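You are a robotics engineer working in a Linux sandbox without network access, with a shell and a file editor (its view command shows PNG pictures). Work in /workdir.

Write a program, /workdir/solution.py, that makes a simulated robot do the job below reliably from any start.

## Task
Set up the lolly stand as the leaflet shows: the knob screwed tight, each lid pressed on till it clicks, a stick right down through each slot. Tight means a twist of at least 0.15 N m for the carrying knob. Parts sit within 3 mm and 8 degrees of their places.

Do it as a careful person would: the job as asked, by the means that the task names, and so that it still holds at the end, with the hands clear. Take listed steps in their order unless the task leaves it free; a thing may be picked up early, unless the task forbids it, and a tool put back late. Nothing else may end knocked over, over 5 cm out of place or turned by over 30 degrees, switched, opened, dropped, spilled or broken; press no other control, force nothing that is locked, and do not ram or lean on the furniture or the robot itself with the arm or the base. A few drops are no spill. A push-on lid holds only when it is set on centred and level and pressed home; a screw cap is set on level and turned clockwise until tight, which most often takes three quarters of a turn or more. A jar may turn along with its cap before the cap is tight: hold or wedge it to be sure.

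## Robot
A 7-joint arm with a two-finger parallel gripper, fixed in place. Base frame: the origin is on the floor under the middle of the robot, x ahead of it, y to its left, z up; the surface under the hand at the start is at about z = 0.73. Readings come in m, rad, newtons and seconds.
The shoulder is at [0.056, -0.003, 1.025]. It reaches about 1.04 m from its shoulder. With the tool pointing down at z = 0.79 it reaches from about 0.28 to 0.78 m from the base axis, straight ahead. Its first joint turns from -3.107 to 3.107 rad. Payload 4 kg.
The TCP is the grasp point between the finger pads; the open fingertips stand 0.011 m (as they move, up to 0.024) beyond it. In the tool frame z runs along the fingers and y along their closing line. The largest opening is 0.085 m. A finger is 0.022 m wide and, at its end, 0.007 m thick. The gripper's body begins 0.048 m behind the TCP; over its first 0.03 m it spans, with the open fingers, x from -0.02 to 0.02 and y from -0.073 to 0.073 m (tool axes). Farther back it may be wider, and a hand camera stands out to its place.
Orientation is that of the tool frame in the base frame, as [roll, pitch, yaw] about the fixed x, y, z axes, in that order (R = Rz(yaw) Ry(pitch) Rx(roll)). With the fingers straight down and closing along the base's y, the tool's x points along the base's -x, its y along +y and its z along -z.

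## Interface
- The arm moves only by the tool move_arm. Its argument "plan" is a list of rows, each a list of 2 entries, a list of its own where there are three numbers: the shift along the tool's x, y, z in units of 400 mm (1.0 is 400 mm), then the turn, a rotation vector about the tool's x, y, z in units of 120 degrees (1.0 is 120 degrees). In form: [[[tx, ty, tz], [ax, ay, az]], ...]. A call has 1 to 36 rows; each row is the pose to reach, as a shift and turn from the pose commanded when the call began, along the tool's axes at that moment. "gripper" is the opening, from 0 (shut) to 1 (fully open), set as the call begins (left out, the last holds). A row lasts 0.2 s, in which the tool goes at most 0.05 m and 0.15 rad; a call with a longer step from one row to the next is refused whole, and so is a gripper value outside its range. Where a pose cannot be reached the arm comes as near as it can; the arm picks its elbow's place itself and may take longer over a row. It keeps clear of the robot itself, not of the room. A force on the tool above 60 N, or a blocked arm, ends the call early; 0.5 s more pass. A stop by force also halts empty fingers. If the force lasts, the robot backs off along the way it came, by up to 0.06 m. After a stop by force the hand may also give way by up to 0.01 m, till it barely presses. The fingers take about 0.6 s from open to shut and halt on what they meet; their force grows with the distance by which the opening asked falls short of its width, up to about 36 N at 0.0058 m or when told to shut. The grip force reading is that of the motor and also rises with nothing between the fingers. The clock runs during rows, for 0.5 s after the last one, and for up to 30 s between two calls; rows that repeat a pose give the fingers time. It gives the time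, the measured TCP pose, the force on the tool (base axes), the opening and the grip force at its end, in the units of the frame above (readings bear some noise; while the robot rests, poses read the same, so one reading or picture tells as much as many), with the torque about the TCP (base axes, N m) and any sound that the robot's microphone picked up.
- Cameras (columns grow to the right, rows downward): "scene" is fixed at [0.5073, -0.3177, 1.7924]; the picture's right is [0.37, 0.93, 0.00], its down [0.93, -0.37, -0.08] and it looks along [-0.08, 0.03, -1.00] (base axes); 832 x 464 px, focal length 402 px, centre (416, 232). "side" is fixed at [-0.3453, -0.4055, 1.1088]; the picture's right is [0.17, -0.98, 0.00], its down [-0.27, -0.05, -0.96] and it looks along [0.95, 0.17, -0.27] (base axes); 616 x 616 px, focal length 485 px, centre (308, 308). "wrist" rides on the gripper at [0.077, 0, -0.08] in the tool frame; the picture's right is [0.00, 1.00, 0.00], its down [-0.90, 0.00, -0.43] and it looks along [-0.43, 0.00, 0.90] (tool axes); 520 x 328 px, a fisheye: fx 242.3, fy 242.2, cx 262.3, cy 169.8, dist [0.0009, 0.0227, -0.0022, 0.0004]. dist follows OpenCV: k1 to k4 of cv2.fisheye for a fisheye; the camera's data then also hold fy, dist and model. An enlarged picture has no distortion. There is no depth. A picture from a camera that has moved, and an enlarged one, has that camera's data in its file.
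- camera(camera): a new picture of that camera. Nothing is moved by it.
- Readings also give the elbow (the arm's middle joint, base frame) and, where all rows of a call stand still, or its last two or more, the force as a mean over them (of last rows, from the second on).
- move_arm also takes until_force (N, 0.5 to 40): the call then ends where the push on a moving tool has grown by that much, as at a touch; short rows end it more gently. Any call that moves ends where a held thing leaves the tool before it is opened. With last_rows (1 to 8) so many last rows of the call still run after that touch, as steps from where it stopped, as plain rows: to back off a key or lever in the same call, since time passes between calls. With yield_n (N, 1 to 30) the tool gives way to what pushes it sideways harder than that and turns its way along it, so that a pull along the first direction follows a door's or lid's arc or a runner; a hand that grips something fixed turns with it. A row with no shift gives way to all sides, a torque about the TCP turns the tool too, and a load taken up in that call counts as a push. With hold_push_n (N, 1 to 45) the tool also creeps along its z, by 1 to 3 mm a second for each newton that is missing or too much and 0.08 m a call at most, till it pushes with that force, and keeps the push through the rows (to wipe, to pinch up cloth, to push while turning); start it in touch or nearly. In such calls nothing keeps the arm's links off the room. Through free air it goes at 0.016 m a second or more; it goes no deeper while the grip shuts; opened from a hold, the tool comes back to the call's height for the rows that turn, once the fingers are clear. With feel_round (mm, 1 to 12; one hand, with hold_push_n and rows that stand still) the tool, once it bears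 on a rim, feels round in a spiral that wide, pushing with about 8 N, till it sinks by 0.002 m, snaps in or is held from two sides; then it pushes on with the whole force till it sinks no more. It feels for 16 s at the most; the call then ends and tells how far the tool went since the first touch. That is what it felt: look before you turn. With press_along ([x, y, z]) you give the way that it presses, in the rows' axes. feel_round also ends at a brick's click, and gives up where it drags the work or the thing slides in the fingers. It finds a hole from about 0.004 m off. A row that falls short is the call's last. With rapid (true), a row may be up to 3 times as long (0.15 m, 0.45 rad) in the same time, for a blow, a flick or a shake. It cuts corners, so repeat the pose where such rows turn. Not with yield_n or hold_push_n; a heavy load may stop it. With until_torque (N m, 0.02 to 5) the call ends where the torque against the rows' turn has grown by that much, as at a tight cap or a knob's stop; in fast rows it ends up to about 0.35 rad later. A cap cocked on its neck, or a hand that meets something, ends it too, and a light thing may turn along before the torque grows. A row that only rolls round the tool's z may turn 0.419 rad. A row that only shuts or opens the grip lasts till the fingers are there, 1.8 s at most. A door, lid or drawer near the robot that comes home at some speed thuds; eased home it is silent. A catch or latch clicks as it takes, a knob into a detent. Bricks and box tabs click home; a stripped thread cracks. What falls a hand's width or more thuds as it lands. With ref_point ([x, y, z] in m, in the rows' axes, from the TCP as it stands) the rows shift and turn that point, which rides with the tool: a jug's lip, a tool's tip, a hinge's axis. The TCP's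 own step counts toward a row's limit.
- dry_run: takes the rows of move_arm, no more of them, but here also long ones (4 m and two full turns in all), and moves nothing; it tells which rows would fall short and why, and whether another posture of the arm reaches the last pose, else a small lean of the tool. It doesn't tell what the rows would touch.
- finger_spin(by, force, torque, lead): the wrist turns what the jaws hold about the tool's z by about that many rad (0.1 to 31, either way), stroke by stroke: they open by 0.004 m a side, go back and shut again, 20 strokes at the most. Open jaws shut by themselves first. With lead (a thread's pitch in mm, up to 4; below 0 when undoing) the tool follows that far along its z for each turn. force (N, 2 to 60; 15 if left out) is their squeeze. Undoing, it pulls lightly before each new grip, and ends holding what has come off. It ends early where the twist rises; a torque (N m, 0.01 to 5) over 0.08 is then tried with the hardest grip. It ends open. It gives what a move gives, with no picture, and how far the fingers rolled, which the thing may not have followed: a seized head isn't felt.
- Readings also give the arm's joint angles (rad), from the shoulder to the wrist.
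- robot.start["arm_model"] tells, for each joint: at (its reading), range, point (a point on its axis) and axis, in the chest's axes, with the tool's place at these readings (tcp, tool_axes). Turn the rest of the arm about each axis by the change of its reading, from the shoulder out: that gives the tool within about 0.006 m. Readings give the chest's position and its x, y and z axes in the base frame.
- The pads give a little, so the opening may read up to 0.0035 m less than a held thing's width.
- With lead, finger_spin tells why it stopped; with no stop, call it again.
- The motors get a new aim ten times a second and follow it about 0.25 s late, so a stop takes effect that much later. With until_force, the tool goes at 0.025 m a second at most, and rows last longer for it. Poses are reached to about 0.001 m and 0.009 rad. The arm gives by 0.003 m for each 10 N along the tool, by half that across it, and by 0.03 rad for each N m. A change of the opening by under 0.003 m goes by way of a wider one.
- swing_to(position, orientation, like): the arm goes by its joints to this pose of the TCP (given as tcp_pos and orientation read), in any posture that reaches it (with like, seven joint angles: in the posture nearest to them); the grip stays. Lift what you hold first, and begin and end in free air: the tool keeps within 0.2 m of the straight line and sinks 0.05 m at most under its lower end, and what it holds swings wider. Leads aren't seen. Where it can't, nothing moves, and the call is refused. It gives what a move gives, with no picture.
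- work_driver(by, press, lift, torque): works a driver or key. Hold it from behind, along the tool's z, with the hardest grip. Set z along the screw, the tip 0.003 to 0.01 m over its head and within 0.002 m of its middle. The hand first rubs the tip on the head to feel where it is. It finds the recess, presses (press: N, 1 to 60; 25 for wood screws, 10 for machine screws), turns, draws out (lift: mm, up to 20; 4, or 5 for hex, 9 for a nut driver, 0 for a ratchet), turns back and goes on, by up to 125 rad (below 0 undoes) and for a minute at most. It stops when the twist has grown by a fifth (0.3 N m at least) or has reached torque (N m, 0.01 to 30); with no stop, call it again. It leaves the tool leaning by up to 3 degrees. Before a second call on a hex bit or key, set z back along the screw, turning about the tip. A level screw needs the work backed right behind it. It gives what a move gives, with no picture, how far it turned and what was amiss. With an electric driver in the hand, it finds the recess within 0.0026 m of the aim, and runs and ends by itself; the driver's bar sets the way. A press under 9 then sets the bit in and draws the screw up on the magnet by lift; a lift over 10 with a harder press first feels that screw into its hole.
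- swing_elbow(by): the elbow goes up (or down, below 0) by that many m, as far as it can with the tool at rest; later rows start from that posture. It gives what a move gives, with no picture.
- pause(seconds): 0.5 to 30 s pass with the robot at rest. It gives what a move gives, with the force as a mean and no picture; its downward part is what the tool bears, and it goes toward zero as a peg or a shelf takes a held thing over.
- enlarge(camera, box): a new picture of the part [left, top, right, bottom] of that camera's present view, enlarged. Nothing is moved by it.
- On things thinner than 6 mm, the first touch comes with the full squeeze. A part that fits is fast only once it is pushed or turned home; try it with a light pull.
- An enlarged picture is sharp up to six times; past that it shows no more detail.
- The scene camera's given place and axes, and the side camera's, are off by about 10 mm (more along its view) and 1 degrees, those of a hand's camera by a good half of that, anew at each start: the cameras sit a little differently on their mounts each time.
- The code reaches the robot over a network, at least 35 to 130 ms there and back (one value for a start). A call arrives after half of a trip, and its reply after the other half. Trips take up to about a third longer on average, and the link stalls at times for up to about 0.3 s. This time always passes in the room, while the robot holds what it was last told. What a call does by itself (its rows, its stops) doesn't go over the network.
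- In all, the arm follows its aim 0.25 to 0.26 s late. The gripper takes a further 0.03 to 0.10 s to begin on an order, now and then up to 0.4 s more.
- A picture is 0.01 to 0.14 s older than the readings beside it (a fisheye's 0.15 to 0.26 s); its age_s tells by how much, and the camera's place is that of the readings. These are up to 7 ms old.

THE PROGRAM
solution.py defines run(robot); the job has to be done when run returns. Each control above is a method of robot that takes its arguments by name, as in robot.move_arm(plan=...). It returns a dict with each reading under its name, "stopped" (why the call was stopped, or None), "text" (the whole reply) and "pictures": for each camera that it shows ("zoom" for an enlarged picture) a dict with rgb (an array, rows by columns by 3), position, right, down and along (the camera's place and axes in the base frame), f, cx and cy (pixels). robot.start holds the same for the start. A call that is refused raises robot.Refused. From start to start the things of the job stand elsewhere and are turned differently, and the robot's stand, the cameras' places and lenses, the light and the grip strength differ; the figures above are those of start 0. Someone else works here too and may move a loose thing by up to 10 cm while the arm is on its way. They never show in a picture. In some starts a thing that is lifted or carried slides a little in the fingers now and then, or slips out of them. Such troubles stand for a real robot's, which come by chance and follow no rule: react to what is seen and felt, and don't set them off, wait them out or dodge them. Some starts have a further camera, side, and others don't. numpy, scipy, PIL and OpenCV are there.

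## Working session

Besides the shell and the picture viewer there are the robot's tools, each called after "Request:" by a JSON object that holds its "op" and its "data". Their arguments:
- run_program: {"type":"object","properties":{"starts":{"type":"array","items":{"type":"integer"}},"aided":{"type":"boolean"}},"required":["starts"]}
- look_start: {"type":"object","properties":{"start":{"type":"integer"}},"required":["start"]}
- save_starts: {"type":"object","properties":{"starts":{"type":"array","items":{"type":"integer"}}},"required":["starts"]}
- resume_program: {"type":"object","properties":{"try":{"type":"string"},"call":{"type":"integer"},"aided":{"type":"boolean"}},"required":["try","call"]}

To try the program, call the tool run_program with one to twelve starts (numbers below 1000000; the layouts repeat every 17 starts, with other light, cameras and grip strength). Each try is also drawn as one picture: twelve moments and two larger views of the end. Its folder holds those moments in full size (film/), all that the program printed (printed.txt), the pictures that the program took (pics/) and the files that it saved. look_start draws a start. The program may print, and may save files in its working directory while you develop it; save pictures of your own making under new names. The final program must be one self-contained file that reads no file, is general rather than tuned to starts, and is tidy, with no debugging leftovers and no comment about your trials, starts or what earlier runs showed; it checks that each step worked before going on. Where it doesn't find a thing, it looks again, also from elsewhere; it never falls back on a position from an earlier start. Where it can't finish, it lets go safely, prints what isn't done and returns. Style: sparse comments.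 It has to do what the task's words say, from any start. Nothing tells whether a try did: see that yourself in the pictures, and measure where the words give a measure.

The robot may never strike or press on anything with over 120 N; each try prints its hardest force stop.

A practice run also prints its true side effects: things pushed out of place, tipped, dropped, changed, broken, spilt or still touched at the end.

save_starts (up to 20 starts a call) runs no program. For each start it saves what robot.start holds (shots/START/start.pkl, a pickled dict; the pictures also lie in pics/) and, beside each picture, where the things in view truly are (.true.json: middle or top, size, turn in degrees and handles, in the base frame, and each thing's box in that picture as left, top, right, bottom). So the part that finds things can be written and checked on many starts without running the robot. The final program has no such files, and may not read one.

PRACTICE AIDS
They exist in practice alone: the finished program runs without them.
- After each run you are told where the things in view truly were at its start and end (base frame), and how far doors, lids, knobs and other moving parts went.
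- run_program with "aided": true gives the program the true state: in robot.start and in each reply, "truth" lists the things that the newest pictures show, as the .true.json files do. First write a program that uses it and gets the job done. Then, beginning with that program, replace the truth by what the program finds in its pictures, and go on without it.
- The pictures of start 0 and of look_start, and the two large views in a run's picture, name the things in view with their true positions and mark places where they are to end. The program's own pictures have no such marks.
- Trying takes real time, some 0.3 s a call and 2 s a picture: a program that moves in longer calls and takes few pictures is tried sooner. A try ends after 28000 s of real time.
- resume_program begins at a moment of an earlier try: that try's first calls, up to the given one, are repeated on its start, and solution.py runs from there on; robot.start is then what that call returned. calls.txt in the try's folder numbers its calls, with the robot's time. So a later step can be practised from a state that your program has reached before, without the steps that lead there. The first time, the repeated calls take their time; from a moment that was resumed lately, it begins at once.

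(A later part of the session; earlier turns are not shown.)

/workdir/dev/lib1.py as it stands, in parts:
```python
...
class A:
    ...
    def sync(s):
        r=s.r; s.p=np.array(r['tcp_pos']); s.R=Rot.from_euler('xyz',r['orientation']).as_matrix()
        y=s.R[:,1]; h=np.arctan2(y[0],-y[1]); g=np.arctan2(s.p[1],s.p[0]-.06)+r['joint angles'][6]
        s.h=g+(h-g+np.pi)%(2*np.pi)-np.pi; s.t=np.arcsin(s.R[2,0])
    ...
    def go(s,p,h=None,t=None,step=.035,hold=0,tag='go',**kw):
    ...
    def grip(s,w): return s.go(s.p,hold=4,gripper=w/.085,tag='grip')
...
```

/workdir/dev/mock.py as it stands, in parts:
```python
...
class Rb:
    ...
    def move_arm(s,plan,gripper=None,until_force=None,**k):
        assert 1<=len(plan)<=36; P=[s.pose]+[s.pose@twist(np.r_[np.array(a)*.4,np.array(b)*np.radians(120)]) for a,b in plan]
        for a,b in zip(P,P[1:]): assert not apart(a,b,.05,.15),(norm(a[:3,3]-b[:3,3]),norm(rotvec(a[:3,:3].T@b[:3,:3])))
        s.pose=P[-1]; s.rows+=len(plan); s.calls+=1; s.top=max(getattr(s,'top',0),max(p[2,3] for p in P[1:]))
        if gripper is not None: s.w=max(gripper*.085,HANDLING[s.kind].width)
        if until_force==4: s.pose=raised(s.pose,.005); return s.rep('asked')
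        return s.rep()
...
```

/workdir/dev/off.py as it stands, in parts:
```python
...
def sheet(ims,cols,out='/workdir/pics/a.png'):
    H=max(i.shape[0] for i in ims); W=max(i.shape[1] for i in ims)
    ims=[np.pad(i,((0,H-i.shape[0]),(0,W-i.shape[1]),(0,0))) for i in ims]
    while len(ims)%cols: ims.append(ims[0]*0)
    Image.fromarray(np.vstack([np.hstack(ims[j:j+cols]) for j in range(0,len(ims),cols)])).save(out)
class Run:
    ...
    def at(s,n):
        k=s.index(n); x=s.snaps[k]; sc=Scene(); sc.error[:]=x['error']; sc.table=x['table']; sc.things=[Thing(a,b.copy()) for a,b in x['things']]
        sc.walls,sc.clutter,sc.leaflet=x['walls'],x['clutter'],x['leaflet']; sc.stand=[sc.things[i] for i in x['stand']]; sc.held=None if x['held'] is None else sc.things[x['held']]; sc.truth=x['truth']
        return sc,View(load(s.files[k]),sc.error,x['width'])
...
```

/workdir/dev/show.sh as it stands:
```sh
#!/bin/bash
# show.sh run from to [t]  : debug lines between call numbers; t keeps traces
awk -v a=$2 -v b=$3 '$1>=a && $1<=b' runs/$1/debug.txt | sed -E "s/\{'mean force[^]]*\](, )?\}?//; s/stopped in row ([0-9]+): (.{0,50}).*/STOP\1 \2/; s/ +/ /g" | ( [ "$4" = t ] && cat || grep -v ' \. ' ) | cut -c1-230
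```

```bash
cd /workdir && cat > dev/t12.py <<'E'
exec(open('dev/off.py').read())
R=Run('011_start18')
ims=[]
for n in (259,261,264,268,273):
    sc,v=R.at(n); ims.append(cv2.resize(v.raw,(500,500)))
R=Run('011_start23')
sc,v=R.at(32); ims.append(cv2.resize(v.raw,(500,500)))
sheet(ims,3)
E
python dev/t12.py; tail -40 runs/011_start18/printed.txt | cut -c1-200; grep -n "until_force" runs/011_start18/calls.txt | sed -n 28,30p | cut -c1-300
```

```text
The lolly stand is set up.
```

View /workdir/pics/a.png

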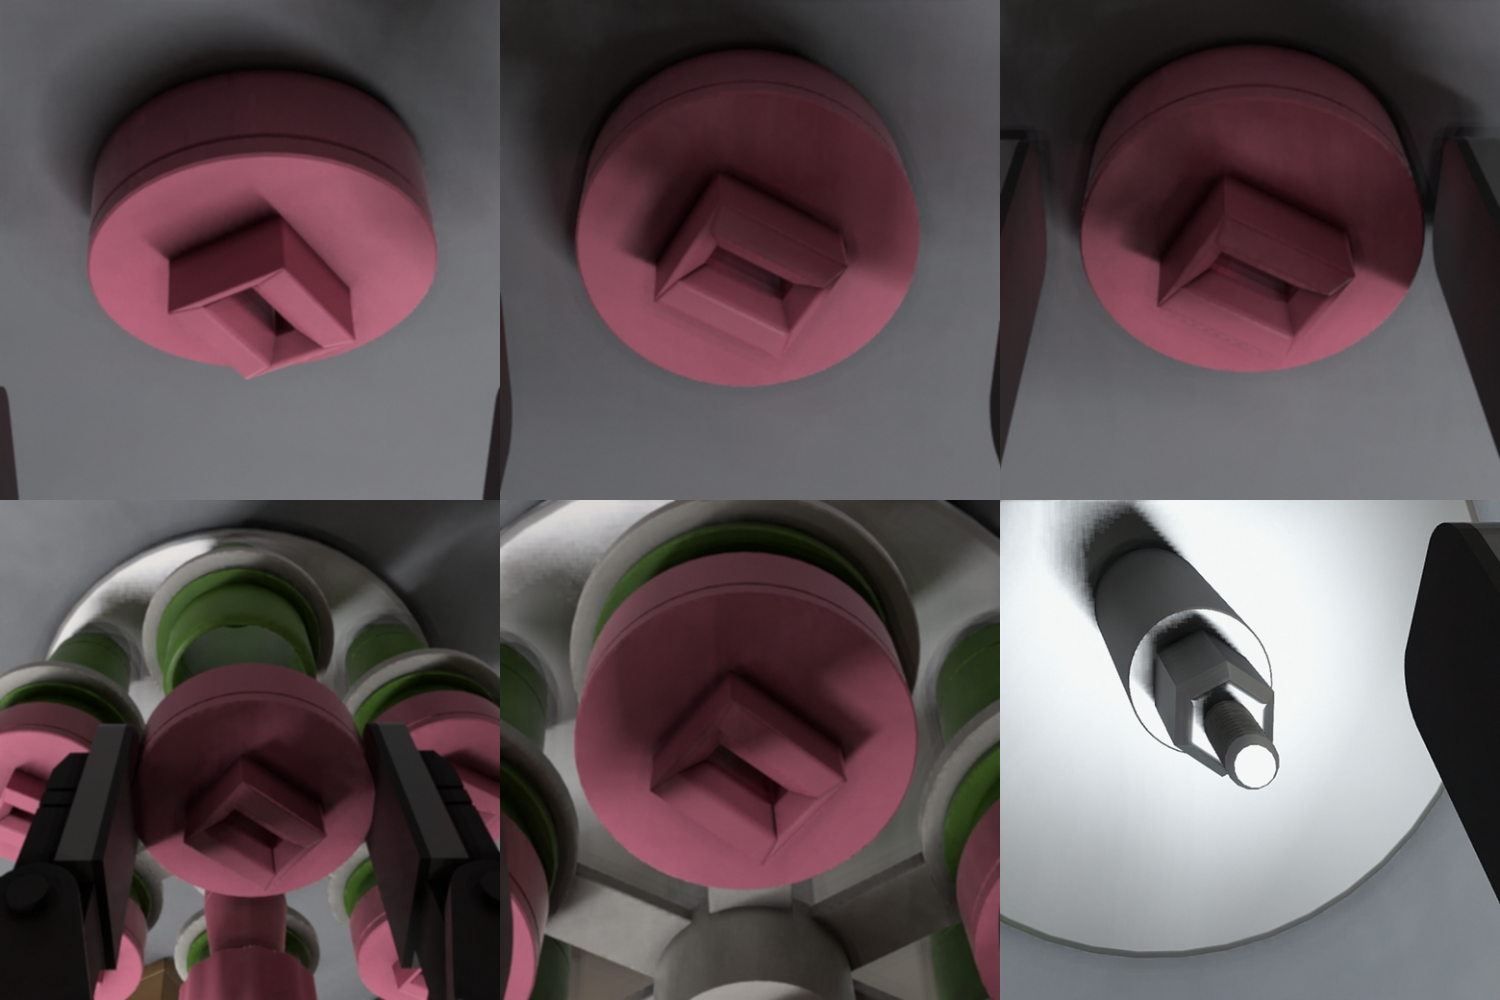

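```bash
cd /workdir && cat runs/012_start18/printed.txt | cut -c1-200; cat runs/012_start18/solution.py | tail -50; dev/show.sh 011_start18 49 100 t | cut -c1-140 | sed -E 's/ j \[.*\]//' | tail -52
```

```text
from scipy.spatial.transform import Rotation as Rot
np.set_printoptions(precision=4,suppress=True,linewidth=200)
def orient(yaw,tilt=0):
    return Rot.from_euler('z',yaw).as_matrix()@Rot.from_euler('y',-tilt).as_matrix()@np.diag([1.,-1,-1])
def tip(w): return .024-.0571*(1-np.sqrt(1-np.clip((w/2-.0042)/.0571,-1,1)**2))
class A:
    def __init__(s,robot):
        s.rb=robot; s.r=robot.start; s.sync()
    def sync(s):
        r=s.r; s.p=np.array(r['tcp_pos']); s.R=Rot.from_euler('xyz',r['orientation']).as_matrix()
        y=s.R[:,1]; h=np.arctan2(y[0],-y[1]); g=np.arctan2(s.p[1],s.p[0]-.06)+r['joint angles'][6]
        s.h=g+(h-g+np.pi)%(2*np.pi)-np.pi; s.t=np.arcsin(s.R[2,0])
    def show(s,tag,r):
        s.r=r; print(tag,r['time'],r['tcp_pos'],'d',np.round((r['tcp_pos']-s.p)*1e3,1),'F',r['ft_force'],'M',r['moment'],'w',r['width'],r['grasp_force'],r['stopped'],{k:v for k,v in r.items() if k not in('stopped','text','time','tcp_pos','orientation','ft_force','moment','width','grasp_force','joint angles','elbow','chest position','chest axes','truth','pictures',"joints allow a turn about the tool's z of")})
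    def go(s,p,h=None,t=None,step=.035,hold=0,tag='go',**kw):
        h=s.h if h is None else h; t=s.t if t is None else t; p=np.array(p,float)
        n=int(max(1,np.ceil(np.linalg.norm(p-s.p)/step),np.ceil(np.hypot(h-s.h,t-s.t)/.125)))
        rows=[]
        for k in list(range(1,n+1))+[n]*hold:
            f=k/n; R=orient(s.h+(h-s.h)*f,s.t+(t-s.t)*f)
            rows.append([list(s.R.T@(p-s.p)*f/.4),list(Rot.from_matrix(s.R.T@R).as_rotvec()/np.radians(120))])
        r=s.rb.move_arm(plan=rows,**kw); s.p=p; s.R=R; s.h=h; s.t=t; s.show(tag,r)
        if r['stopped']: s.sync()
        return r
    def grip(s,w): return s.go(s.p,hold=4,gripper=w/.085,tag='grip')
    def via(s,p,h,t,z=.97):
        s.go([*s.p[:2],max(z,s.p[2])],tag=' up'); s.go([p[0],p[1],z],h,t,tag=' over'); s.go(p,hold=2)
    def look(s,box=(172,140,352,320)):
        z=s.rb.enlarge(camera='wrist',box=list(box))['pictures']['zoom']
        Rc=np.array([z['right'],z['down'],z['along']]).T
        print('   cam in cmd',s.R.T@(z['position']-s.p),s.R.T@Rc[:,2],s.R.T@Rc[:,0])
    def side(s,X,h=50):
        p=s.rb.start['pictures']['side']; d=np.array(X)-p['position']; u,v=p['cx']+p['f']*(d@p['right'])/(d@p['along']), p['cy']+p['f']*(d@p['down'])/(d@p['along'])
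        s.rb.enlarge(camera='side',box=[int(u-h),int(v-h),int(u+h),int(v+h)])
def run(robot):
    robot.camera(camera='wrist')
    robot.start.update({k:v for k,v in robot.pause(seconds=.5).items() if k!='pictures'})
    A.show=lambda s,tag,r:setattr(s,'r',r)
    a=A(robot); f=open('debug.txt','w',buffering=1)
    a.go(a.p,.6,0,gripper=.046/.085); robot.camera(camera='wrist')
    def rep(tag):
        R=[a.r]+[robot.pause(seconds=.5) for _ in range(3)]; T={t['name']:t for t in R[-1]['truth']}
        print(tag,'h %.3f'%a.h,'M',[r['moment'][2] for r in R],'F',R[-1]['mean force'],R[-1]['tcp_pos'],'w',R[-1]['width'],[(T[k]['yaw']) for k in('lolly stand base','ring holder','carrying knob') if k in T],T.get('lolly stand base',{}).get('centre'),R[0].get('heard',''),file=f)
    rep('open'); a.grip(0); rep('shut')
    for i in range(22):
        a.go(a.p,a.h-.015); rep('free')
    for i in range(3):
        a.go(a.p-[0,0,.002]); rep('push')
    for i in range(12):
        a.go(a.p,a.h-.015); rep('pushed')
 51 224.4 . spin {} [0.6146 0.0232 0.8759] d [0. 0. 0.] F [0.2, 0.2, -0.5] M 0.01 w 0.0474 'fingers rolle
 52 279.1 . spin {} [0.6148 0.0237 0.8762] d [0. 0. 0.] F [-1.0, 0.0, 0.4] M -0.05 w 0.0474 the twist at 
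 53 290.2 . spin {} [0.6148 0.0238 0.8766] d [0. 0. 0.] F [1.3, 1.1, 0.3] M -0.02 w 0.0474 the twist at t
 54 295.4 . 23 {'gripper': 0.5411764705882353} [0.6148 0.0239 0.8755] d [ 0. 0.1 -1.1] F [0.0, 0.0, -0.1] M 0.02 w 0.0455 j [-0. 0.7 -0.2 1.
 55 297.0 . 4 {'gripper': 0.0} [0.6148 0.0239 0.8756] d [ 0. 0.1 -1. ] F [-0.5, -0.2, 0.1] M 0.0 w 0.0323 
 56 298.8 . 6 {'hold_push_n': 20} [0.6152 0.0242 0.8739] d [ 0.4 0.4 -2.7] F [-4.7, -0.1, 18.4] M 0.05 w 0.0323 j [-0. 0.7 -0.2 1.4 0.1 1.1 
 57 307.4 . 36 {'hold_push_n': 20, 'until_torque': 0.2} [0.6176 0.0243 0.8593] d [ 2.8 0.5 -17.3] F [-1.7, -0.5, 18.5] M 0.13 w 0.0316 j [ 0
 58 315.6 . 36 {'hold_push_n': 20, 'until_torque': 0.2} [0.6177 0.0231 0.8354] d [ 2.9 -0.7 -41.2] F [1.5, -1.7, 11.2] M 0.0 w 0.0328 j [ 0.
 59 318.9 . 36 {'hold_push_n': 20, 'until_torque': 0.2} [0.6174 0.0231 0.8323] d [ 2.6 -0.7 -44.3] F [0.7, 0.0, -0.1] M 0.05 w 0.0295 j [ 0.
 60 320.1 . 3 {'hold_push_n': 20} [0.6174 0.0231 0.8323] d [0. 0. 0.] F [-5.7, -0.9, 19.4] M 0.0 w 0.0295
 61 321.3 . 3 {'hold_push_n': 20} [0.6175 0.0231 0.8323] d [0.1 0. 0. ] F [-6.8, 0.1, 20.2] M 0.15 w 0.0295 j [ 0.1 0.8 0.1 1.4 -0.1 0.9 -0.
 62 322.5 . 3 {'hold_push_n': 20} [0.6175 0.0231 0.8323] d [0.1 0. 0. ] F [-5.6, -1.1, 19.4] M 0.09 w 0.0295 j [ 0.1 0.8 0.1 1.4 -0.1 0.9 -0
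 63 323.7 . 3 {'hold_push_n': 20} [0.6175 0.0231 0.8322] d [ 0.1 0. -0.1] F [-7.9, 0.2, 20.4] M 0.11 w 0.0295 j [ 0.1 0.8 0.1 1.4 -0.1 0.9 -
 64 324.9 . 3 {'hold_push_n': 20} [0.6178 0.0231 0.8322] d [ 0.4 0. -0.1] F [-7.3, -1.6, 20.6] M 0.06 w 0.0295 j [ 0.1 0.8 0.1 1.4 -0.1 0.9 
 65 326.1 . 3 {'hold_push_n': 20} [0.6179 0.0232 0.8322] d [ 0.5 0.1 -0.1] F [-7.4, -1.0, 20.8] M 0.14 w 0.0295 j [ 0.1 0.8 0.1 1.4 -0.1 0.9
 66 327.3 . 3 {'hold_push_n': 20} [0.6181 0.0231 0.8323] d [0.7 0. 0. ] F [-7.1, -0.1, 23.0] M 0.08 w 0.0295 j [ 0.1 0.8 0.1 1.4 -0.1 0.9 -0
 67 328.4 . 3 {'hold_push_n': 20} [0.6184 0.0232 0.8322] d [ 1. 0.1 -0.1] F [-7.0, -0.3, 17.6] M 0.15 w 0.0289 j [ 0.1 0.8 0.1 1.4 -0.1 0.9 
 68 329.6 . 3 {'hold_push_n': 20} [0.6184 0.0232 0.8322] d [ 1. 0.1 -0.1] F [-4.4, -0.4, 20.2] M 0.22 w 0.0289 j [ 0.1 0.8 0.1 1.4 -0.1 0.9 
 69 330.8 . 3 {'hold_push_n': 20} [0.6184 0.0232 0.8322] d [ 1. 0.1 -0.1] F [-5.3, 0.5, 18.1] M 0.24 w 0.0289 j [ 0.1 0.8 0.1 1.4 -0.1 0.9 -
 70 332.0 . 3 {'hold_push_n': 20} [0.6185 0.0232 0.8322] d [ 1.1 0.1 -0.1] F [-5.4, 0.0, 20.0] M 0.15 w 0.0289 j [ 0.1 0.8 0.1 1.4 -0.1 0.9 
 71 333.2 . 3 {'hold_push_n': 20} [0.6185 0.0232 0.8322] d [ 1.1 0.1 -0.1] F [-4.4, -0.9, 18.6] M 0.17 w 0.0289 j [ 0.1 0.8 0.1 1.4 -0.1 0.9
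 72 334.4 . 3 {'hold_push_n': 20} [0.6186 0.0233 0.8322] d [ 1.2 0.2 -0.1] F [-7.3, 0.2, 19.1] M 0.09 w 0.0289 j [ 0.1 0.8 0.1 1.4 -0.1 0.9 
 73 335.6 . 3 {'hold_push_n': 20} [0.6186 0.0233 0.8322] d [ 1.2 0.2 -0.1] F [-6.0, 0.1, 17.9] M 0.18 w 0.0289 j [ 0.1 0.8 0.1 1.4 -0.1 0.9 
 74 336.8 . 3 {'hold_push_n': 20} [0.6186 0.0233 0.8322] d [ 1.2 0.2 -0.1] F [-4.2, 0.5, 19.9] M 0.08 w 0.0289 j [ 0.1 0.8 0.1 1.4 -0.1 0.9 
 75 337.9 . 3 {'hold_push_n': 20} [0.6186 0.0233 0.8322] d [ 1.2 0.2 -0.1] F [-5.0, -0.1, 20.6] M 0.03 w 0.0289 j [ 0.1 0.8 0.1 1.4 -0.1 0.9
 76 339.1 . 3 {'hold_push_n': 20} [0.6187 0.0235 0.8321] d [ 1.3 0.4 -0.2] F [-6.2, 0.2, 21.0] M 0.19 w 0.0289 j [ 0.1 0.8 0.1 1.4 -0.1 0.9 
 77 340.5 . 3 {'hold_push_n': 20} [0.6187 0.0235 0.8321] d [ 1.3 0.4 -0.2] F [-5.6, 0.2, 20.5] M 0.31 w 0.0289 j [ 0.1 0.8 0.1 1.4 -0.1 0.9 
 78 341.7 . 3 {'hold_push_n': 20} [0.6188 0.0235 0.8321] d [ 1.4 0.4 -0.2] F [-5.8, 1.1, 19.1] M 0.16 w 0.0289 j [ 0.1 0.8 0.1 1.4 -0.1 0.9 
 79 342.9 . 3 {'hold_push_n': 20} [0.6188 0.0235 0.8321] d [ 1.4 0.4 -0.2] F [-4.3, -0.1, 19.5] M 0.3 w 0.0289 j [ 0.1 0.8 0.1 1.4 -0.1 0.9 
 79 342.9 twists [-0.01, 0.13999999999999999, 0.08, 0.1, 0.049999999999999996, 0.13, 0.07, 0.13999999999999999, 0.21, 0.22999999999999998, 0
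 80 343.9 . 2 {} [0.6187 0.0235 0.8322] d [ 1.3 0.4 -11.2] F [1.1, 0.1, 3.8] M -0.05 w 0.0289 
 81 354.7 . spin {} [0.6182 0.0238 0.8321] d [0. 0. 0.] F [0.1, 0.3, 0.2] M 0.01 w 0.0448 the twist at the
 82 357.5 . 11 {'gripper': 0.5411764705882353} [0.6183 0.0238 0.8318] d [ 0.1 0. -0.3] F [0.7, 0.2, 0.3] M 0.0 w 0.0459 j [-0. 0.8 -0.1 1.4 
 83 359.1 . 4 {'gripper': 0.0} [0.6177 0.0248 0.8323] d [-0.5 1. 0.2] F [-2.0, 2.1, 0.5] M 0.01 w 0.0291 
 84 360.9 . 6 {'hold_push_n': 20} [0.6178 0.0248 0.8322] d [-0.4 1. 0.1] F [-8.0, 1.4, 21.0] M 0.0 w 0.0291 
 85 361.9 . 36 {'hold_push_n': 20, 'until_torque': 0.2} [0.618 0.0247 0.8322] d [-0.2 0.9 0.1] F [-0.3, 1.6, 0.5] M -0.07 w 0.0291 j [-0. 0.
 86 363.1 . 3 {'hold_push_n': 20} [0.618 0.0247 0.8322] d [0. 0. 0.] F [-7.7, -0.3, 20.4] M 0.08 w 0.0291 
 87 364.2 . 3 {'hold_push_n': 20} [0.6181 0.0247 0.8322] d [0.1 0. 0. ] F [-7.2, 0.7, 19.2] M 0.26 w 0.0291 
 88 365.6 . 3 {'hold_push_n': 20} [0.6182 0.0247 0.8322] d [0.2 0. 0. ] F [-7.5, -0.1, 19.5] M 0.14 w 0.0291
 89 366.7 . 3 {'hold_push_n': 20} [0.6182 0.0248 0.8322] d [0.2 0.1 0. ] F [-7.4, 0.1, 20.1] M 0.19 w 0.0291
 90 367.9 . 3 {'hold_push_n': 20} [0.6189 0.0249 0.8323] d [0.9 0.2 0.1] F [-4.9, -0.1, 19.4] M 0.22 w 0.0296 j [-0. 0.8 -0.1 1.4 0.1 1. 0.4
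 91 369.1 . 3 {'hold_push_n': 20} [0.619 0.0249 0.8323] d [1. 0.2 0.1] F [-6.6, -1.2, 22.0] M 0.2 w 0.0296 
 92 370.3 . 3 {'hold_push_n': 20} [0.619 0.0249 0.8323] d [1. 0.2 0.1] F [-6.2, 1.5, 19.2] M 0.1 w 0.0296 
 93 371.5 . 3 {'hold_push_n': 20} [0.6191 0.0249 0.8323] d [1.1 0.2 0.1] F [-5.9, -0.3, 17.8] M 0.24 w 0.0296 j [-0. 0.8 -0.1 1.4 0.1 1. 0.4
 94 372.7 . 3 {'hold_push_n': 20} [0.6192 0.0249 0.8322] d [1.2 0.2 0. ] F [-6.4, -0.9, 19.5] M 0.12 w 0.0296 j [-0. 0.8 -0.1 1.4 0.1 1. 0.4
 95 373.9 . 3 {'hold_push_n': 20} [0.6193 0.0249 0.8322] d [1.3 0.2 0. ] F [-6.3, 0.9, 20.7] M 0.25 w 0.0296
 96 375.1 . 3 {'hold_push_n': 20} [0.6193 0.0249 0.8322] d [1.3 0.2 0. ] F [-5.6, 0.2, 20.0] M 0.09 w 0.0296
 97 376.3 . 3 {'hold_push_n': 20} [0.6194 0.0249 0.8322] d [1.4 0.2 0. ] F [-5.6, 1.1, 20.2] M 0.42 w 0.0296
 98 377.5 . 3 {'hold_push_n': 20} [0.6194 0.0248 0.8322] d [1.4 0.1 0. ] F [-6.3, -0.2, 20.8] M 0.38 w 0.0296 j [-0. 0.8 -0.1 1.4 0.1 1. 0.4
 98 377.5 twists [0.075, 0.255, 0.135, 0.185, 0.215, 0.195, 0.095, 0.235, 0.11499999999999999, 0.245, 0.08499999999999999, 0.415, 0.375]
 99 378.4 . 2 {} [0.6194 0.0248 0.8322] d [ 1.4 0.1 -11.9] F [0.5, 0.9, 0.7] M 0.14 w 0.0296 
100 380.0 . 4 {'gripper': 0.5411764705882353} [0.6181 0.0242 0.8319] d [-1.3 -0.6 -0.3] F [0.3, -0.5, -0.2] M -0.01 w 0.0461 j [-0. 0.8 -0.1
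```

```bash
cd /workdir && cat runs/012_start18/debug.txt | cut -c1-190
```

```text
open h 0.600 M [0.01, 0.0, 0.0, 0.02] F [-0.07, 0.13, 0.11] [0.6148, 0.0241, 0.8756] w 0.0455 [-91.0, -92.0, -135.0] [0.615, 0.024, 0.777] 
shut h 0.600 M [0.0, 0.01, 0.01, -0.03] F [-0.03, -0.28, -0.09] [0.6148, 0.024, 0.8756] w 0.0313 [-91.0, -92.0, -135.0] [0.615, 0.024, 0.777] 
free h 0.585 M [0.09, 0.04, 0.05, 0.07] F [-0.38, 0.06, -3.74] [0.6148, 0.024, 0.8756] w 0.0313 [-91.0, -92.0, -136.0] [0.615, 0.024, 0.777] 
free h 0.570 M [0.11, 0.03, 0.01, 0.03] F [-0.36, 0.12, -0.69] [0.6148, 0.024, 0.8756] w 0.0313 [-91.0, -92.0, -136.0] [0.615, 0.024, 0.777] 
free h 0.555 M [0.07, 0.05, 0.04, 0.07] F [-0.27, 0.1, -0.75] [0.6148, 0.024, 0.8756] w 0.0313 [-91.0, -92.0, -137.0] [0.615, 0.024, 0.777] 
free h 0.540 M [0.1, 0.06, 0.06, 0.04] F [0.0, 0.13, -0.75] [0.6148, 0.0241, 0.8756] w 0.0313 [-91.0, -92.0, -138.0] [0.615, 0.024, 0.777] 
free h 0.525 M [0.11, 0.06, 0.08, 0.01] F [-0.08, -0.29, -3.61] [0.6148, 0.0241, 0.8756] w 0.0313 [-91.0, -92.0, -139.0] [0.615, 0.024, 0.777] 
free h 0.510 M [0.08, 0.07, 0.05, 0.03] F [0.06, 0.07, -3.65] [0.6148, 0.024, 0.8756] w 0.0313 [-91.0, -93.0, -140.0] [0.615, 0.024, 0.777] 
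free h 0.495 M [0.02, 0.05, 0.03, 0.01] F [-0.06, -0.09, -3.71] [0.6149, 0.024, 0.8756] w 0.0313 [-92.0, -93.0, -141.0] [0.615, 0.024, 0.777] 
free h 0.480 M [0.03, 0.08, 0.04, 0.04] F [0.01, -0.2, -3.82] [0.6149, 0.024, 0.8756] w 0.0313 [-92.0, -94.0, -142.0] [0.615, 0.024, 0.777] 
free h 0.465 M [0.07, 0.01, 0.01, 0.0] F [2.22, 0.16, -0.62] [0.6144, 0.0238, 0.8756] w 0.0313 [-93.0, -94.0, -142.0] [0.615, 0.024, 0.777] 
free h 0.450 M [0.08, 0.0, -0.02, 0.04] F [-1.26, 0.27, -3.58] [0.6141, 0.0238, 0.8755] w 0.0313 [-93.0, -95.0, -143.0] [0.614, 0.024, 0.777] 
free h 0.435 M [0.09, 0.03, 0.05, 0.09] F [1.71, 0.14, -0.95] [0.6146, 0.024, 0.8756] w 0.0313 [-94.0, -95.0, -144.0] [0.615, 0.024, 0.777] 
free h 0.420 M [-0.01, 0.01, 0.01, -0.02] F [0.54, -0.44, -3.85] [0.6136, 0.0237, 0.8758] w 0.0313 [-94.0, -96.0, -145.0] [0.614, 0.024, 0.777] 
free h 0.405 M [0.04, 0.06, 0.03, 0.03] F [-0.13, 0.04, -3.7] [0.6138, 0.0234, 0.8758] w 0.0313 [-95.0, -97.0, -146.0] [0.614, 0.023, 0.777] 
free h 0.390 M [0.1, 0.07, 0.04, 0.06] F [-0.15, -0.03, -3.75] [0.6138, 0.0234, 0.8758] w 0.0313 [-96.0, -97.0, -147.0] [0.614, 0.023, 0.777] 
free h 0.375 M [0.0, 0.0, 0.0, 0.03] F [-1.26, -0.49, -3.43] [0.6148, 0.0233, 0.8756] w 0.0313 [-96.0, -98.0, -148.0] [0.615, 0.023, 0.777] 
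free h 0.360 M [0.07, 0.04, 0.05, 0.06] F [0.71, 0.39, -3.67] [0.6151, 0.0234, 0.8756] w 0.0313 [-97.0, -99.0, -148.0] [0.615, 0.023, 0.777] 
free h 0.345 M [0.03, 0.02, 0.05, 0.05] F [-0.08, -0.17, -3.84] [0.6151, 0.0233, 0.8756] w 0.0313 [-98.0, -99.0, -149.0] [0.615, 0.023, 0.777] 
free h 0.330 M [0.08, 0.08, 0.06, 0.04] F [0.22, 0.71, -3.64] [0.6152, 0.0234, 0.8756] w 0.0313 [-98.0, -100.0, -150.0] [0.615, 0.023, 0.777] 
free h 0.315 M [0.12, 0.07, 0.1, 0.06] F [0.0, -1.16, -3.45] [0.6152, 0.0232, 0.8756] w 0.0313 [-99.0, -101.0, -151.0] [0.615, 0.023, 0.777] 
free h 0.300 M [-0.02, 0.03, -0.02, -0.03] F [-0.84, 0.99, -3.86] [0.6144, 0.0236, 0.8756] w 0.0313 [-100.0, -101.0, -152.0] [0.614, 0.024, 0.777] 
free h 0.285 M [-0.02, 0.0, -0.02, 0.04] F [-0.14, 0.59, -4.16] [0.6141, 0.0242, 0.8756] w 0.0313 [-101.0, -102.0, -153.0] [0.614, 0.024, 0.777] 
free h 0.270 M [-0.01, -0.02, 0.0, 0.02] F [-0.25, -0.09, -3.71] [0.6149, 0.024, 0.8755] w 0.0313 [-101.0, -103.0, -153.0] [0.615, 0.024, 0.777] 
push h 0.270 M [-0.01, -0.03, -0.03, -0.02] F [-0.27, 0.14, 2.6] [0.6149, 0.024, 0.8755] w 0.0313 [-101.0, -103.0, -153.0] [0.615, 0.024, 0.777] 
push h 0.270 M [0.0, 0.04, 0.02, 0.02] F [-1.54, -0.41, 5.6] [0.6149, 0.024, 0.8755] w 0.0313 [-101.0, -103.0, -153.0] [0.615, 0.024, 0.777] 
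push h 0.270 M [0.01, 0.13, -0.05, 0.01] F [-3.21, 0.75, 8.88] [0.6149, 0.0239, 0.8755] w 0.0313 [-101.0, -103.0, -154.0] [0.615, 0.024, 0.777] 
pushed h 0.255 M [0.23, 0.08, 0.04, 0.02] F [-2.96, -0.01, 8.95] [0.6149, 0.024, 0.8755] w 0.0313 [-101.0, -103.0, -154.0] [0.615, 0.024, 0.777] 
pushed h 0.240 M [0.2, 0.1, 0.08, 0.09] F [-2.99, 0.08, 8.66] [0.6149, 0.024, 0.8755] w 0.0313 [-101.0, -103.0, -155.0] [0.615, 0.024, 0.777] 
pushed h 0.225 M [0.17, 0.1, 0.06, 0.05] F [-1.02, 0.03, 8.44] [0.6148, 0.024, 0.8755] w 0.0313 [-101.0, -103.0, -156.0] [0.615, 0.024, 0.777] 
pushed h 0.210 M [0.21, 0.14, 0.07, 0.08] F [-0.41, -0.14, 6.65] [0.6149, 0.024, 0.8755] w 0.0313 [-101.0, -103.0, -157.0] [0.615, 0.024, 0.777] 
pushed h 0.195 M [0.2, 0.15, 0.04, 0.1] F [-0.84, 0.23, 8.28] [0.6148, 0.024, 0.8754] w 0.0313 [-101.0, -103.0, -157.0] [0.615, 0.024, 0.777] 
pushed h 0.180 M [0.22, 0.18, 0.08, 0.03] F [-0.86, -0.73, 8.31] [0.6149, 0.024, 0.8753] w 0.0313 [-101.0, -103.0, -158.0] [0.615, 0.024, 0.777] 
pushed h 0.165 M [0.27, 0.12, 0.13, 0.08] F [-3.3, -0.52, 8.81] [0.615, 0.024, 0.8753] w 0.0313 [-101.0, -103.0, -159.0] [0.615, 0.024, 0.777] 
pushed h 0.150 M [0.24, 0.16, 0.11, 0.12] F [-2.63, 0.39, 8.86] [0.6151, 0.024, 0.8753] w 0.0313 [-101.0, -103.0, -159.0] [0.615, 0.024, 0.777] 
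pushed h 0.135 M [0.26, 0.17, 0.11, 0.09] F [-1.35, 0.43, 8.22] [0.6152, 0.0241, 0.8752] w 0.0313 [-101.0, -103.0, -160.0] [0.615, 0.024, 0.777] 
pushed h 0.120 M [0.26, 0.22, 0.14, 0.11] F [-1.04, 0.08, 8.24] [0.6151, 0.024, 0.8751] w 0.0313 [-101.0, -103.0, -160.0] [0.615, 0.024, 0.777] 
pushed h 0.105 M [0.26, 0.14, 0.1, 0.01] F [-2.78, 0.06, 8.79] [0.6152, 0.024, 0.875] w 0.0318 [-102.0, -103.0, -160.0] [0.615, 0.024, 0.777] 
pushed h 0.090 M [0.28, 0.17, 0.11, 0.05] F [-2.98, 0.15, 8.74] [0.6153, 0.024, 0.875] w 0.0318 [-102.0, -103.0, -161.0] [0.615, 0.024, 0.777] 
```

```bash
cd /workdir && sed -n 50,56p runs/011_start18/calls.txt | cut -c1-150; cat dev/lib1.py > solution.py; cat >> solution.py <<'E'
def run(robot):
    robot.camera(camera='wrist')
    robot.start.update({k:v for k,v in robot.pause(seconds=.5).items() if k!='pictures'})
    A.show=lambda s,tag,r:setattr(s,'r',r)
    a=A(robot); f=open('debug.txt','w',buffering=1)
    a.go(a.p,.9,0,gripper=.046/.085); robot.camera(camera='wrist')
    def rep(tag):
        r=a.r; q=robot.camera(camera='wrist'); T={t['name']:t for t in q['truth']}
        a.r=r; a.sync()
        print(tag,'h %.1f'%np.degrees(a.h),'M',r['moment'][2],'F',r['ft_force'],r['tcp_pos'],'w',r['width'],[(T[k]['yaw']) for k in('lolly stand base','ring holder','carrying knob') if k in T],r.get('heard',''),(r['stopped'] or '')[:40],file=f)
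    rep('open'); a.grip(0); rep('shut')
    for tq in (.1,.15,.15,.2,.2,.2,.25,.25,.25,.3,.3,.3,.35,.35):
        a.go(a.p,hold=3,hold_push_n=8); rep('push')
        a.r=robot.move_arm(plan=[[[0,0,0],[0,0,.015*k/np.radians(120)]] for k in range(1,13)],hold_push_n=8,until_torque=tq); rep('turn %.2f'%tq)
E
head -3 runs/012_start18/calls.txt | cut -c1-200; grep -c . runs/012_start18/calls.txt; sed -n 50,57p runs/012_start18/calls.txt | cut -c1-120
```

```text
50 163.8 s finger_spin
51 224.4 s finger_spin
52 279.1 s finger_spin
53 290.2 s finger_spin
54 295.4 s move_arm
55 297.0 s move_arm
56 298.8 s move_arm
1 7.9 s move_arm
2 11.5 s move_arm
3 17.7 s move_arm
212
50 163.8 s finger_spin
51 224.4 s finger_spin
52 279.1 s finger_spin
53 290.2 s finger_spin
54 290.3 s camera
55 291.4 s pause
56 296.4 s move_arm
57 296.5 s camera
```

Request:
{"op": "resume_program", "data": {"try": "011_start18", "call": 53, "aided": true}}

```text
start 18: the program ran to its end; ended at 345 s after 63 calls; force stops 0; side effects: lolly knob is still touched; picture: runs/013_start18/film.png
truly, at the start (base frame, m): lolly stand base middle [0.615, 0.023, 0.777], turned -90.0 degrees; ring holder middle [0.725, 0.25, 0.741], turned -60.0 degrees; lolly mould middle [0.451, -0.222, 0.767], turned -119.0 degrees; lolly stick middle [0.727, -0.104, 0.795], turned -5.0 degrees; lolly mould middle [0.736, -0.025, 0.767], turned 9.0 degrees; lolly stick middle [0.724, -0.136, 0.795], turned -5.0 degrees; lolly mould middle [0.689, -0.349, 0.767], turned -178.0 degrees; lolly stick middle [0.721, -0.17, 0.795], turned -5.0 degrees; lolly mould middle [0.502, -0.144, 0.767], turned -165.0 degrees; lolly stick middle [0.718, -0.2, 0.795], turned -5.0 degrees; lolly mould middle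 [0.587, -0.196, 0.767], turned 72.0 degrees; lolly stick middle [0.715, -0.234, 0.795], turned -5.0 degrees; lolly mould middle [0.803, -0.304, 0.767], turned -67.0 degrees; lolly stick middle [0.712, -0.263, 0.795], turned -5.0 degrees; carrying knob middle [0.381, -0.053, 0.759], turned -146.0 degrees; mould lid middle [0.474, 0.273, 0.741], turned 92.0 degrees
truly, at the end (base frame, m): lolly stand base middle [0.615, 0.024, 0.777], turned -91.0 degrees; ring holder middle [0.615, 0.024, 0.798], turned -92.0 degrees; lolly mould middle [0.451, -0.222, 0.767], turned -119.0 degrees; lolly stick middle [0.727, -0.104, 0.795], turned -5.0 degrees; lolly mould middle [0.736, -0.025, 0.767], turned 9.0 degrees; lolly stick middle [0.724, -0.136, 0.795], turned -5.0 degrees; lolly mould middle [0.689, -0.349, 0.767], turned -178.0 degrees; lolly stick middle [0.721, -0.17, 0.795], turned -5.0 degrees; lolly mould middle [0.502, -0.144, 0.767], turned -165.0 degrees; lolly stick middle [0.718, -0.2, 0.795], turned -5.0 degrees; lolly mould middle [0.587, -0.196, 0.767], turned 72.0 degrees; lolly stick middle [0.715, -0.234, 0.795], turned -5.0 degrees; lolly mould middle [0.803, -0.304, 0.767], turned -67.0 degrees; lolly stick middle [0.712, -0.263, 0.795], turned -5.0 degrees; carrying knob middle [0.615, 0.024, 0.838], turned -151.0 degrees; mould lid middle [0.474, 0.273, 0.741], turned 92.0 degrees
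```

```bash
cd /workdir && cat runs/013_start18/debug.txt | cut -c1-190
```

```text
open h 51.6 M -0.01 F [0.5, -0.1, -0.3] [0.6146, 0.024, 0.8765] w 0.0455 [-91.0, -92.0, -135.0]  
shut h 51.4 M -0.02 F [0.6, 1.6, -0.9] [0.6149, 0.024, 0.8763] w 0.0316 [-91.0, -92.0, -135.0]  
push h 51.4 M 0.04 F [-3.3, 1.0, 8.4] [0.6149, 0.024, 0.8763] w 0.0316 [-91.0, -92.0, -135.0]  
turn 0.10 h 49.8 M 0.0 F [0.6, 1.0, 0.8] [0.615, 0.0239, 0.8763] w 0.0316 [-91.0, -92.0, -136.0]  stopped in row 3: the torque grew by the
push h 49.8 M 0.0 F [-2.4, 0.7, 9.2] [0.615, 0.0239, 0.8763] w 0.0316 [-91.0, -92.0, -136.0]  
turn 0.15 h 45.8 M -0.09 F [0.4, 0.8, 0.4] [0.615, 0.0239, 0.8763] w 0.0316 [-91.0, -92.0, -141.0]  stopped in row 7: the torque grew by the
push h 45.9 M -0.02 F [-2.9, 1.0, 7.9] [0.615, 0.0239, 0.8763] w 0.0316 [-91.0, -92.0, -140.0]  
turn 0.15 h 44.9 M -0.09 F [-0.8, 0.6, 0.9] [0.615, 0.0239, 0.8763] w 0.0316 [-91.0, -92.0, -141.0]  stopped in row 3: the torque grew by the
push h 45.1 M -0.06 F [-3.6, 0.2, 7.8] [0.615, 0.0239, 0.8763] w 0.0316 [-91.0, -92.0, -141.0]  
turn 0.20 h 42.9 M 0.0 F [0.7, 0.7, 0.9] [0.615, 0.0238, 0.8761] w 0.0316 [-91.0, -92.0, -143.0]  stopped in row 4: the torque grew by the
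push h 42.9 M -0.03 F [-1.8, -0.6, 7.6] [0.615, 0.0238, 0.8761] w 0.0316 [-91.0, -92.0, -143.0]  
turn 0.20 h 42.1 M -0.11 F [0.4, -0.1, 0.8] [0.615, 0.0238, 0.8761] w 0.0316 [-91.0, -92.0, -144.0]  stopped in row 3: the torque grew by the
push h 42.3 M -0.05 F [-2.4, 0.4, 8.9] [0.615, 0.0238, 0.8761] w 0.0316 [-91.0, -92.0, -144.0]  
turn 0.20 h 41.6 M -0.12 F [-0.6, 1.0, 0.5] [0.615, 0.0238, 0.8761] w 0.0316 [-91.0, -92.0, -145.0]  stopped in row 3: the torque grew by the
push h 41.7 M -0.04 F [-2.2, -1.4, 7.7] [0.615, 0.0238, 0.8761] w 0.0316 [-91.0, -92.0, -145.0]  
turn 0.25 h 40.2 M -0.04 F [-0.3, -0.5, 0.3] [0.615, 0.0238, 0.8761] w 0.0316 [-91.0, -92.0, -146.0]  stopped in row 3: the torque grew by the
push h 40.3 M -0.01 F [-3.0, -0.7, 8.6] [0.615, 0.0238, 0.8761] w 0.0316 [-91.0, -92.0, -146.0]  
turn 0.25 h 39.5 M -0.12 F [-0.6, 0.0, -0.2] [0.615, 0.0238, 0.8761] w 0.0316 [-91.0, -92.0, -147.0]  stopped in row 3: the torque grew by the
push h 39.7 M -0.05 F [-1.9, 0.1, 7.2] [0.615, 0.0238, 0.8761] w 0.0316 [-91.0, -92.0, -147.0]  
turn 0.25 h 39.1 M -0.15 F [-0.8, 0.2, 0.9] [0.615, 0.0238, 0.8761] w 0.0316 [-91.0, -92.0, -147.0]  stopped in row 3: the torque grew by the
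push h 39.2 M -0.12 F [-3.2, 0.7, 7.8] [0.615, 0.0238, 0.8761] w 0.0316 [-91.0, -92.0, -147.0]  
turn 0.30 h 38.0 M -0.01 F [-0.1, -0.5, 0.3] [0.615, 0.0239, 0.8761] w 0.0316 [-91.0, -92.0, -148.0]  stopped in row 3: the torque grew by the
push h 38.0 M 0.0 F [-1.7, -0.8, 7.8] [0.615, 0.0238, 0.8761] w 0.0316 [-91.0, -92.0, -148.0]  
turn 0.30 h 37.0 M -0.1 F [0.3, -1.1, 0.3] [0.6151, 0.0238, 0.876] w 0.0316 [-91.0, -92.0, -149.0]  stopped in row 3: the torque grew by the
push h 37.1 M -0.03 F [-1.4, 0.3, 7.9] [0.615, 0.0238, 0.8758] w 0.0316 [-91.0, -92.0, -149.0]  
turn 0.30 h 36.4 M -0.13 F [0.5, -0.2, 0.4] [0.6149, 0.0239, 0.8758] w 0.0316 [-90.0, -92.0, -149.0]  stopped in row 3: the torque grew by the
push h 36.6 M -0.04 F [-3.5, 0.2, 7.3] [0.6149, 0.0239, 0.8758] w 0.0316 [-90.0, -92.0, -149.0]  
turn 0.35 h 26.8 M 0.2 F [-0.7, 0.2, 7.5] [0.6157, 0.024, 0.8748] w 0.0318 [-91.0, -92.0, -150.0]  
push h 26.5 M 0.09 F [-0.8, -0.1, 8.5] [0.6157, 0.0241, 0.8747] w 0.0318 [-91.0, -92.0, -150.0]  
turn 0.35 h 16.8 M 0.27 F [-1.5, 0.0, 7.3] [0.6161, 0.0243, 0.8736] w 0.0315 [-91.0, -92.0, -151.0]  
```

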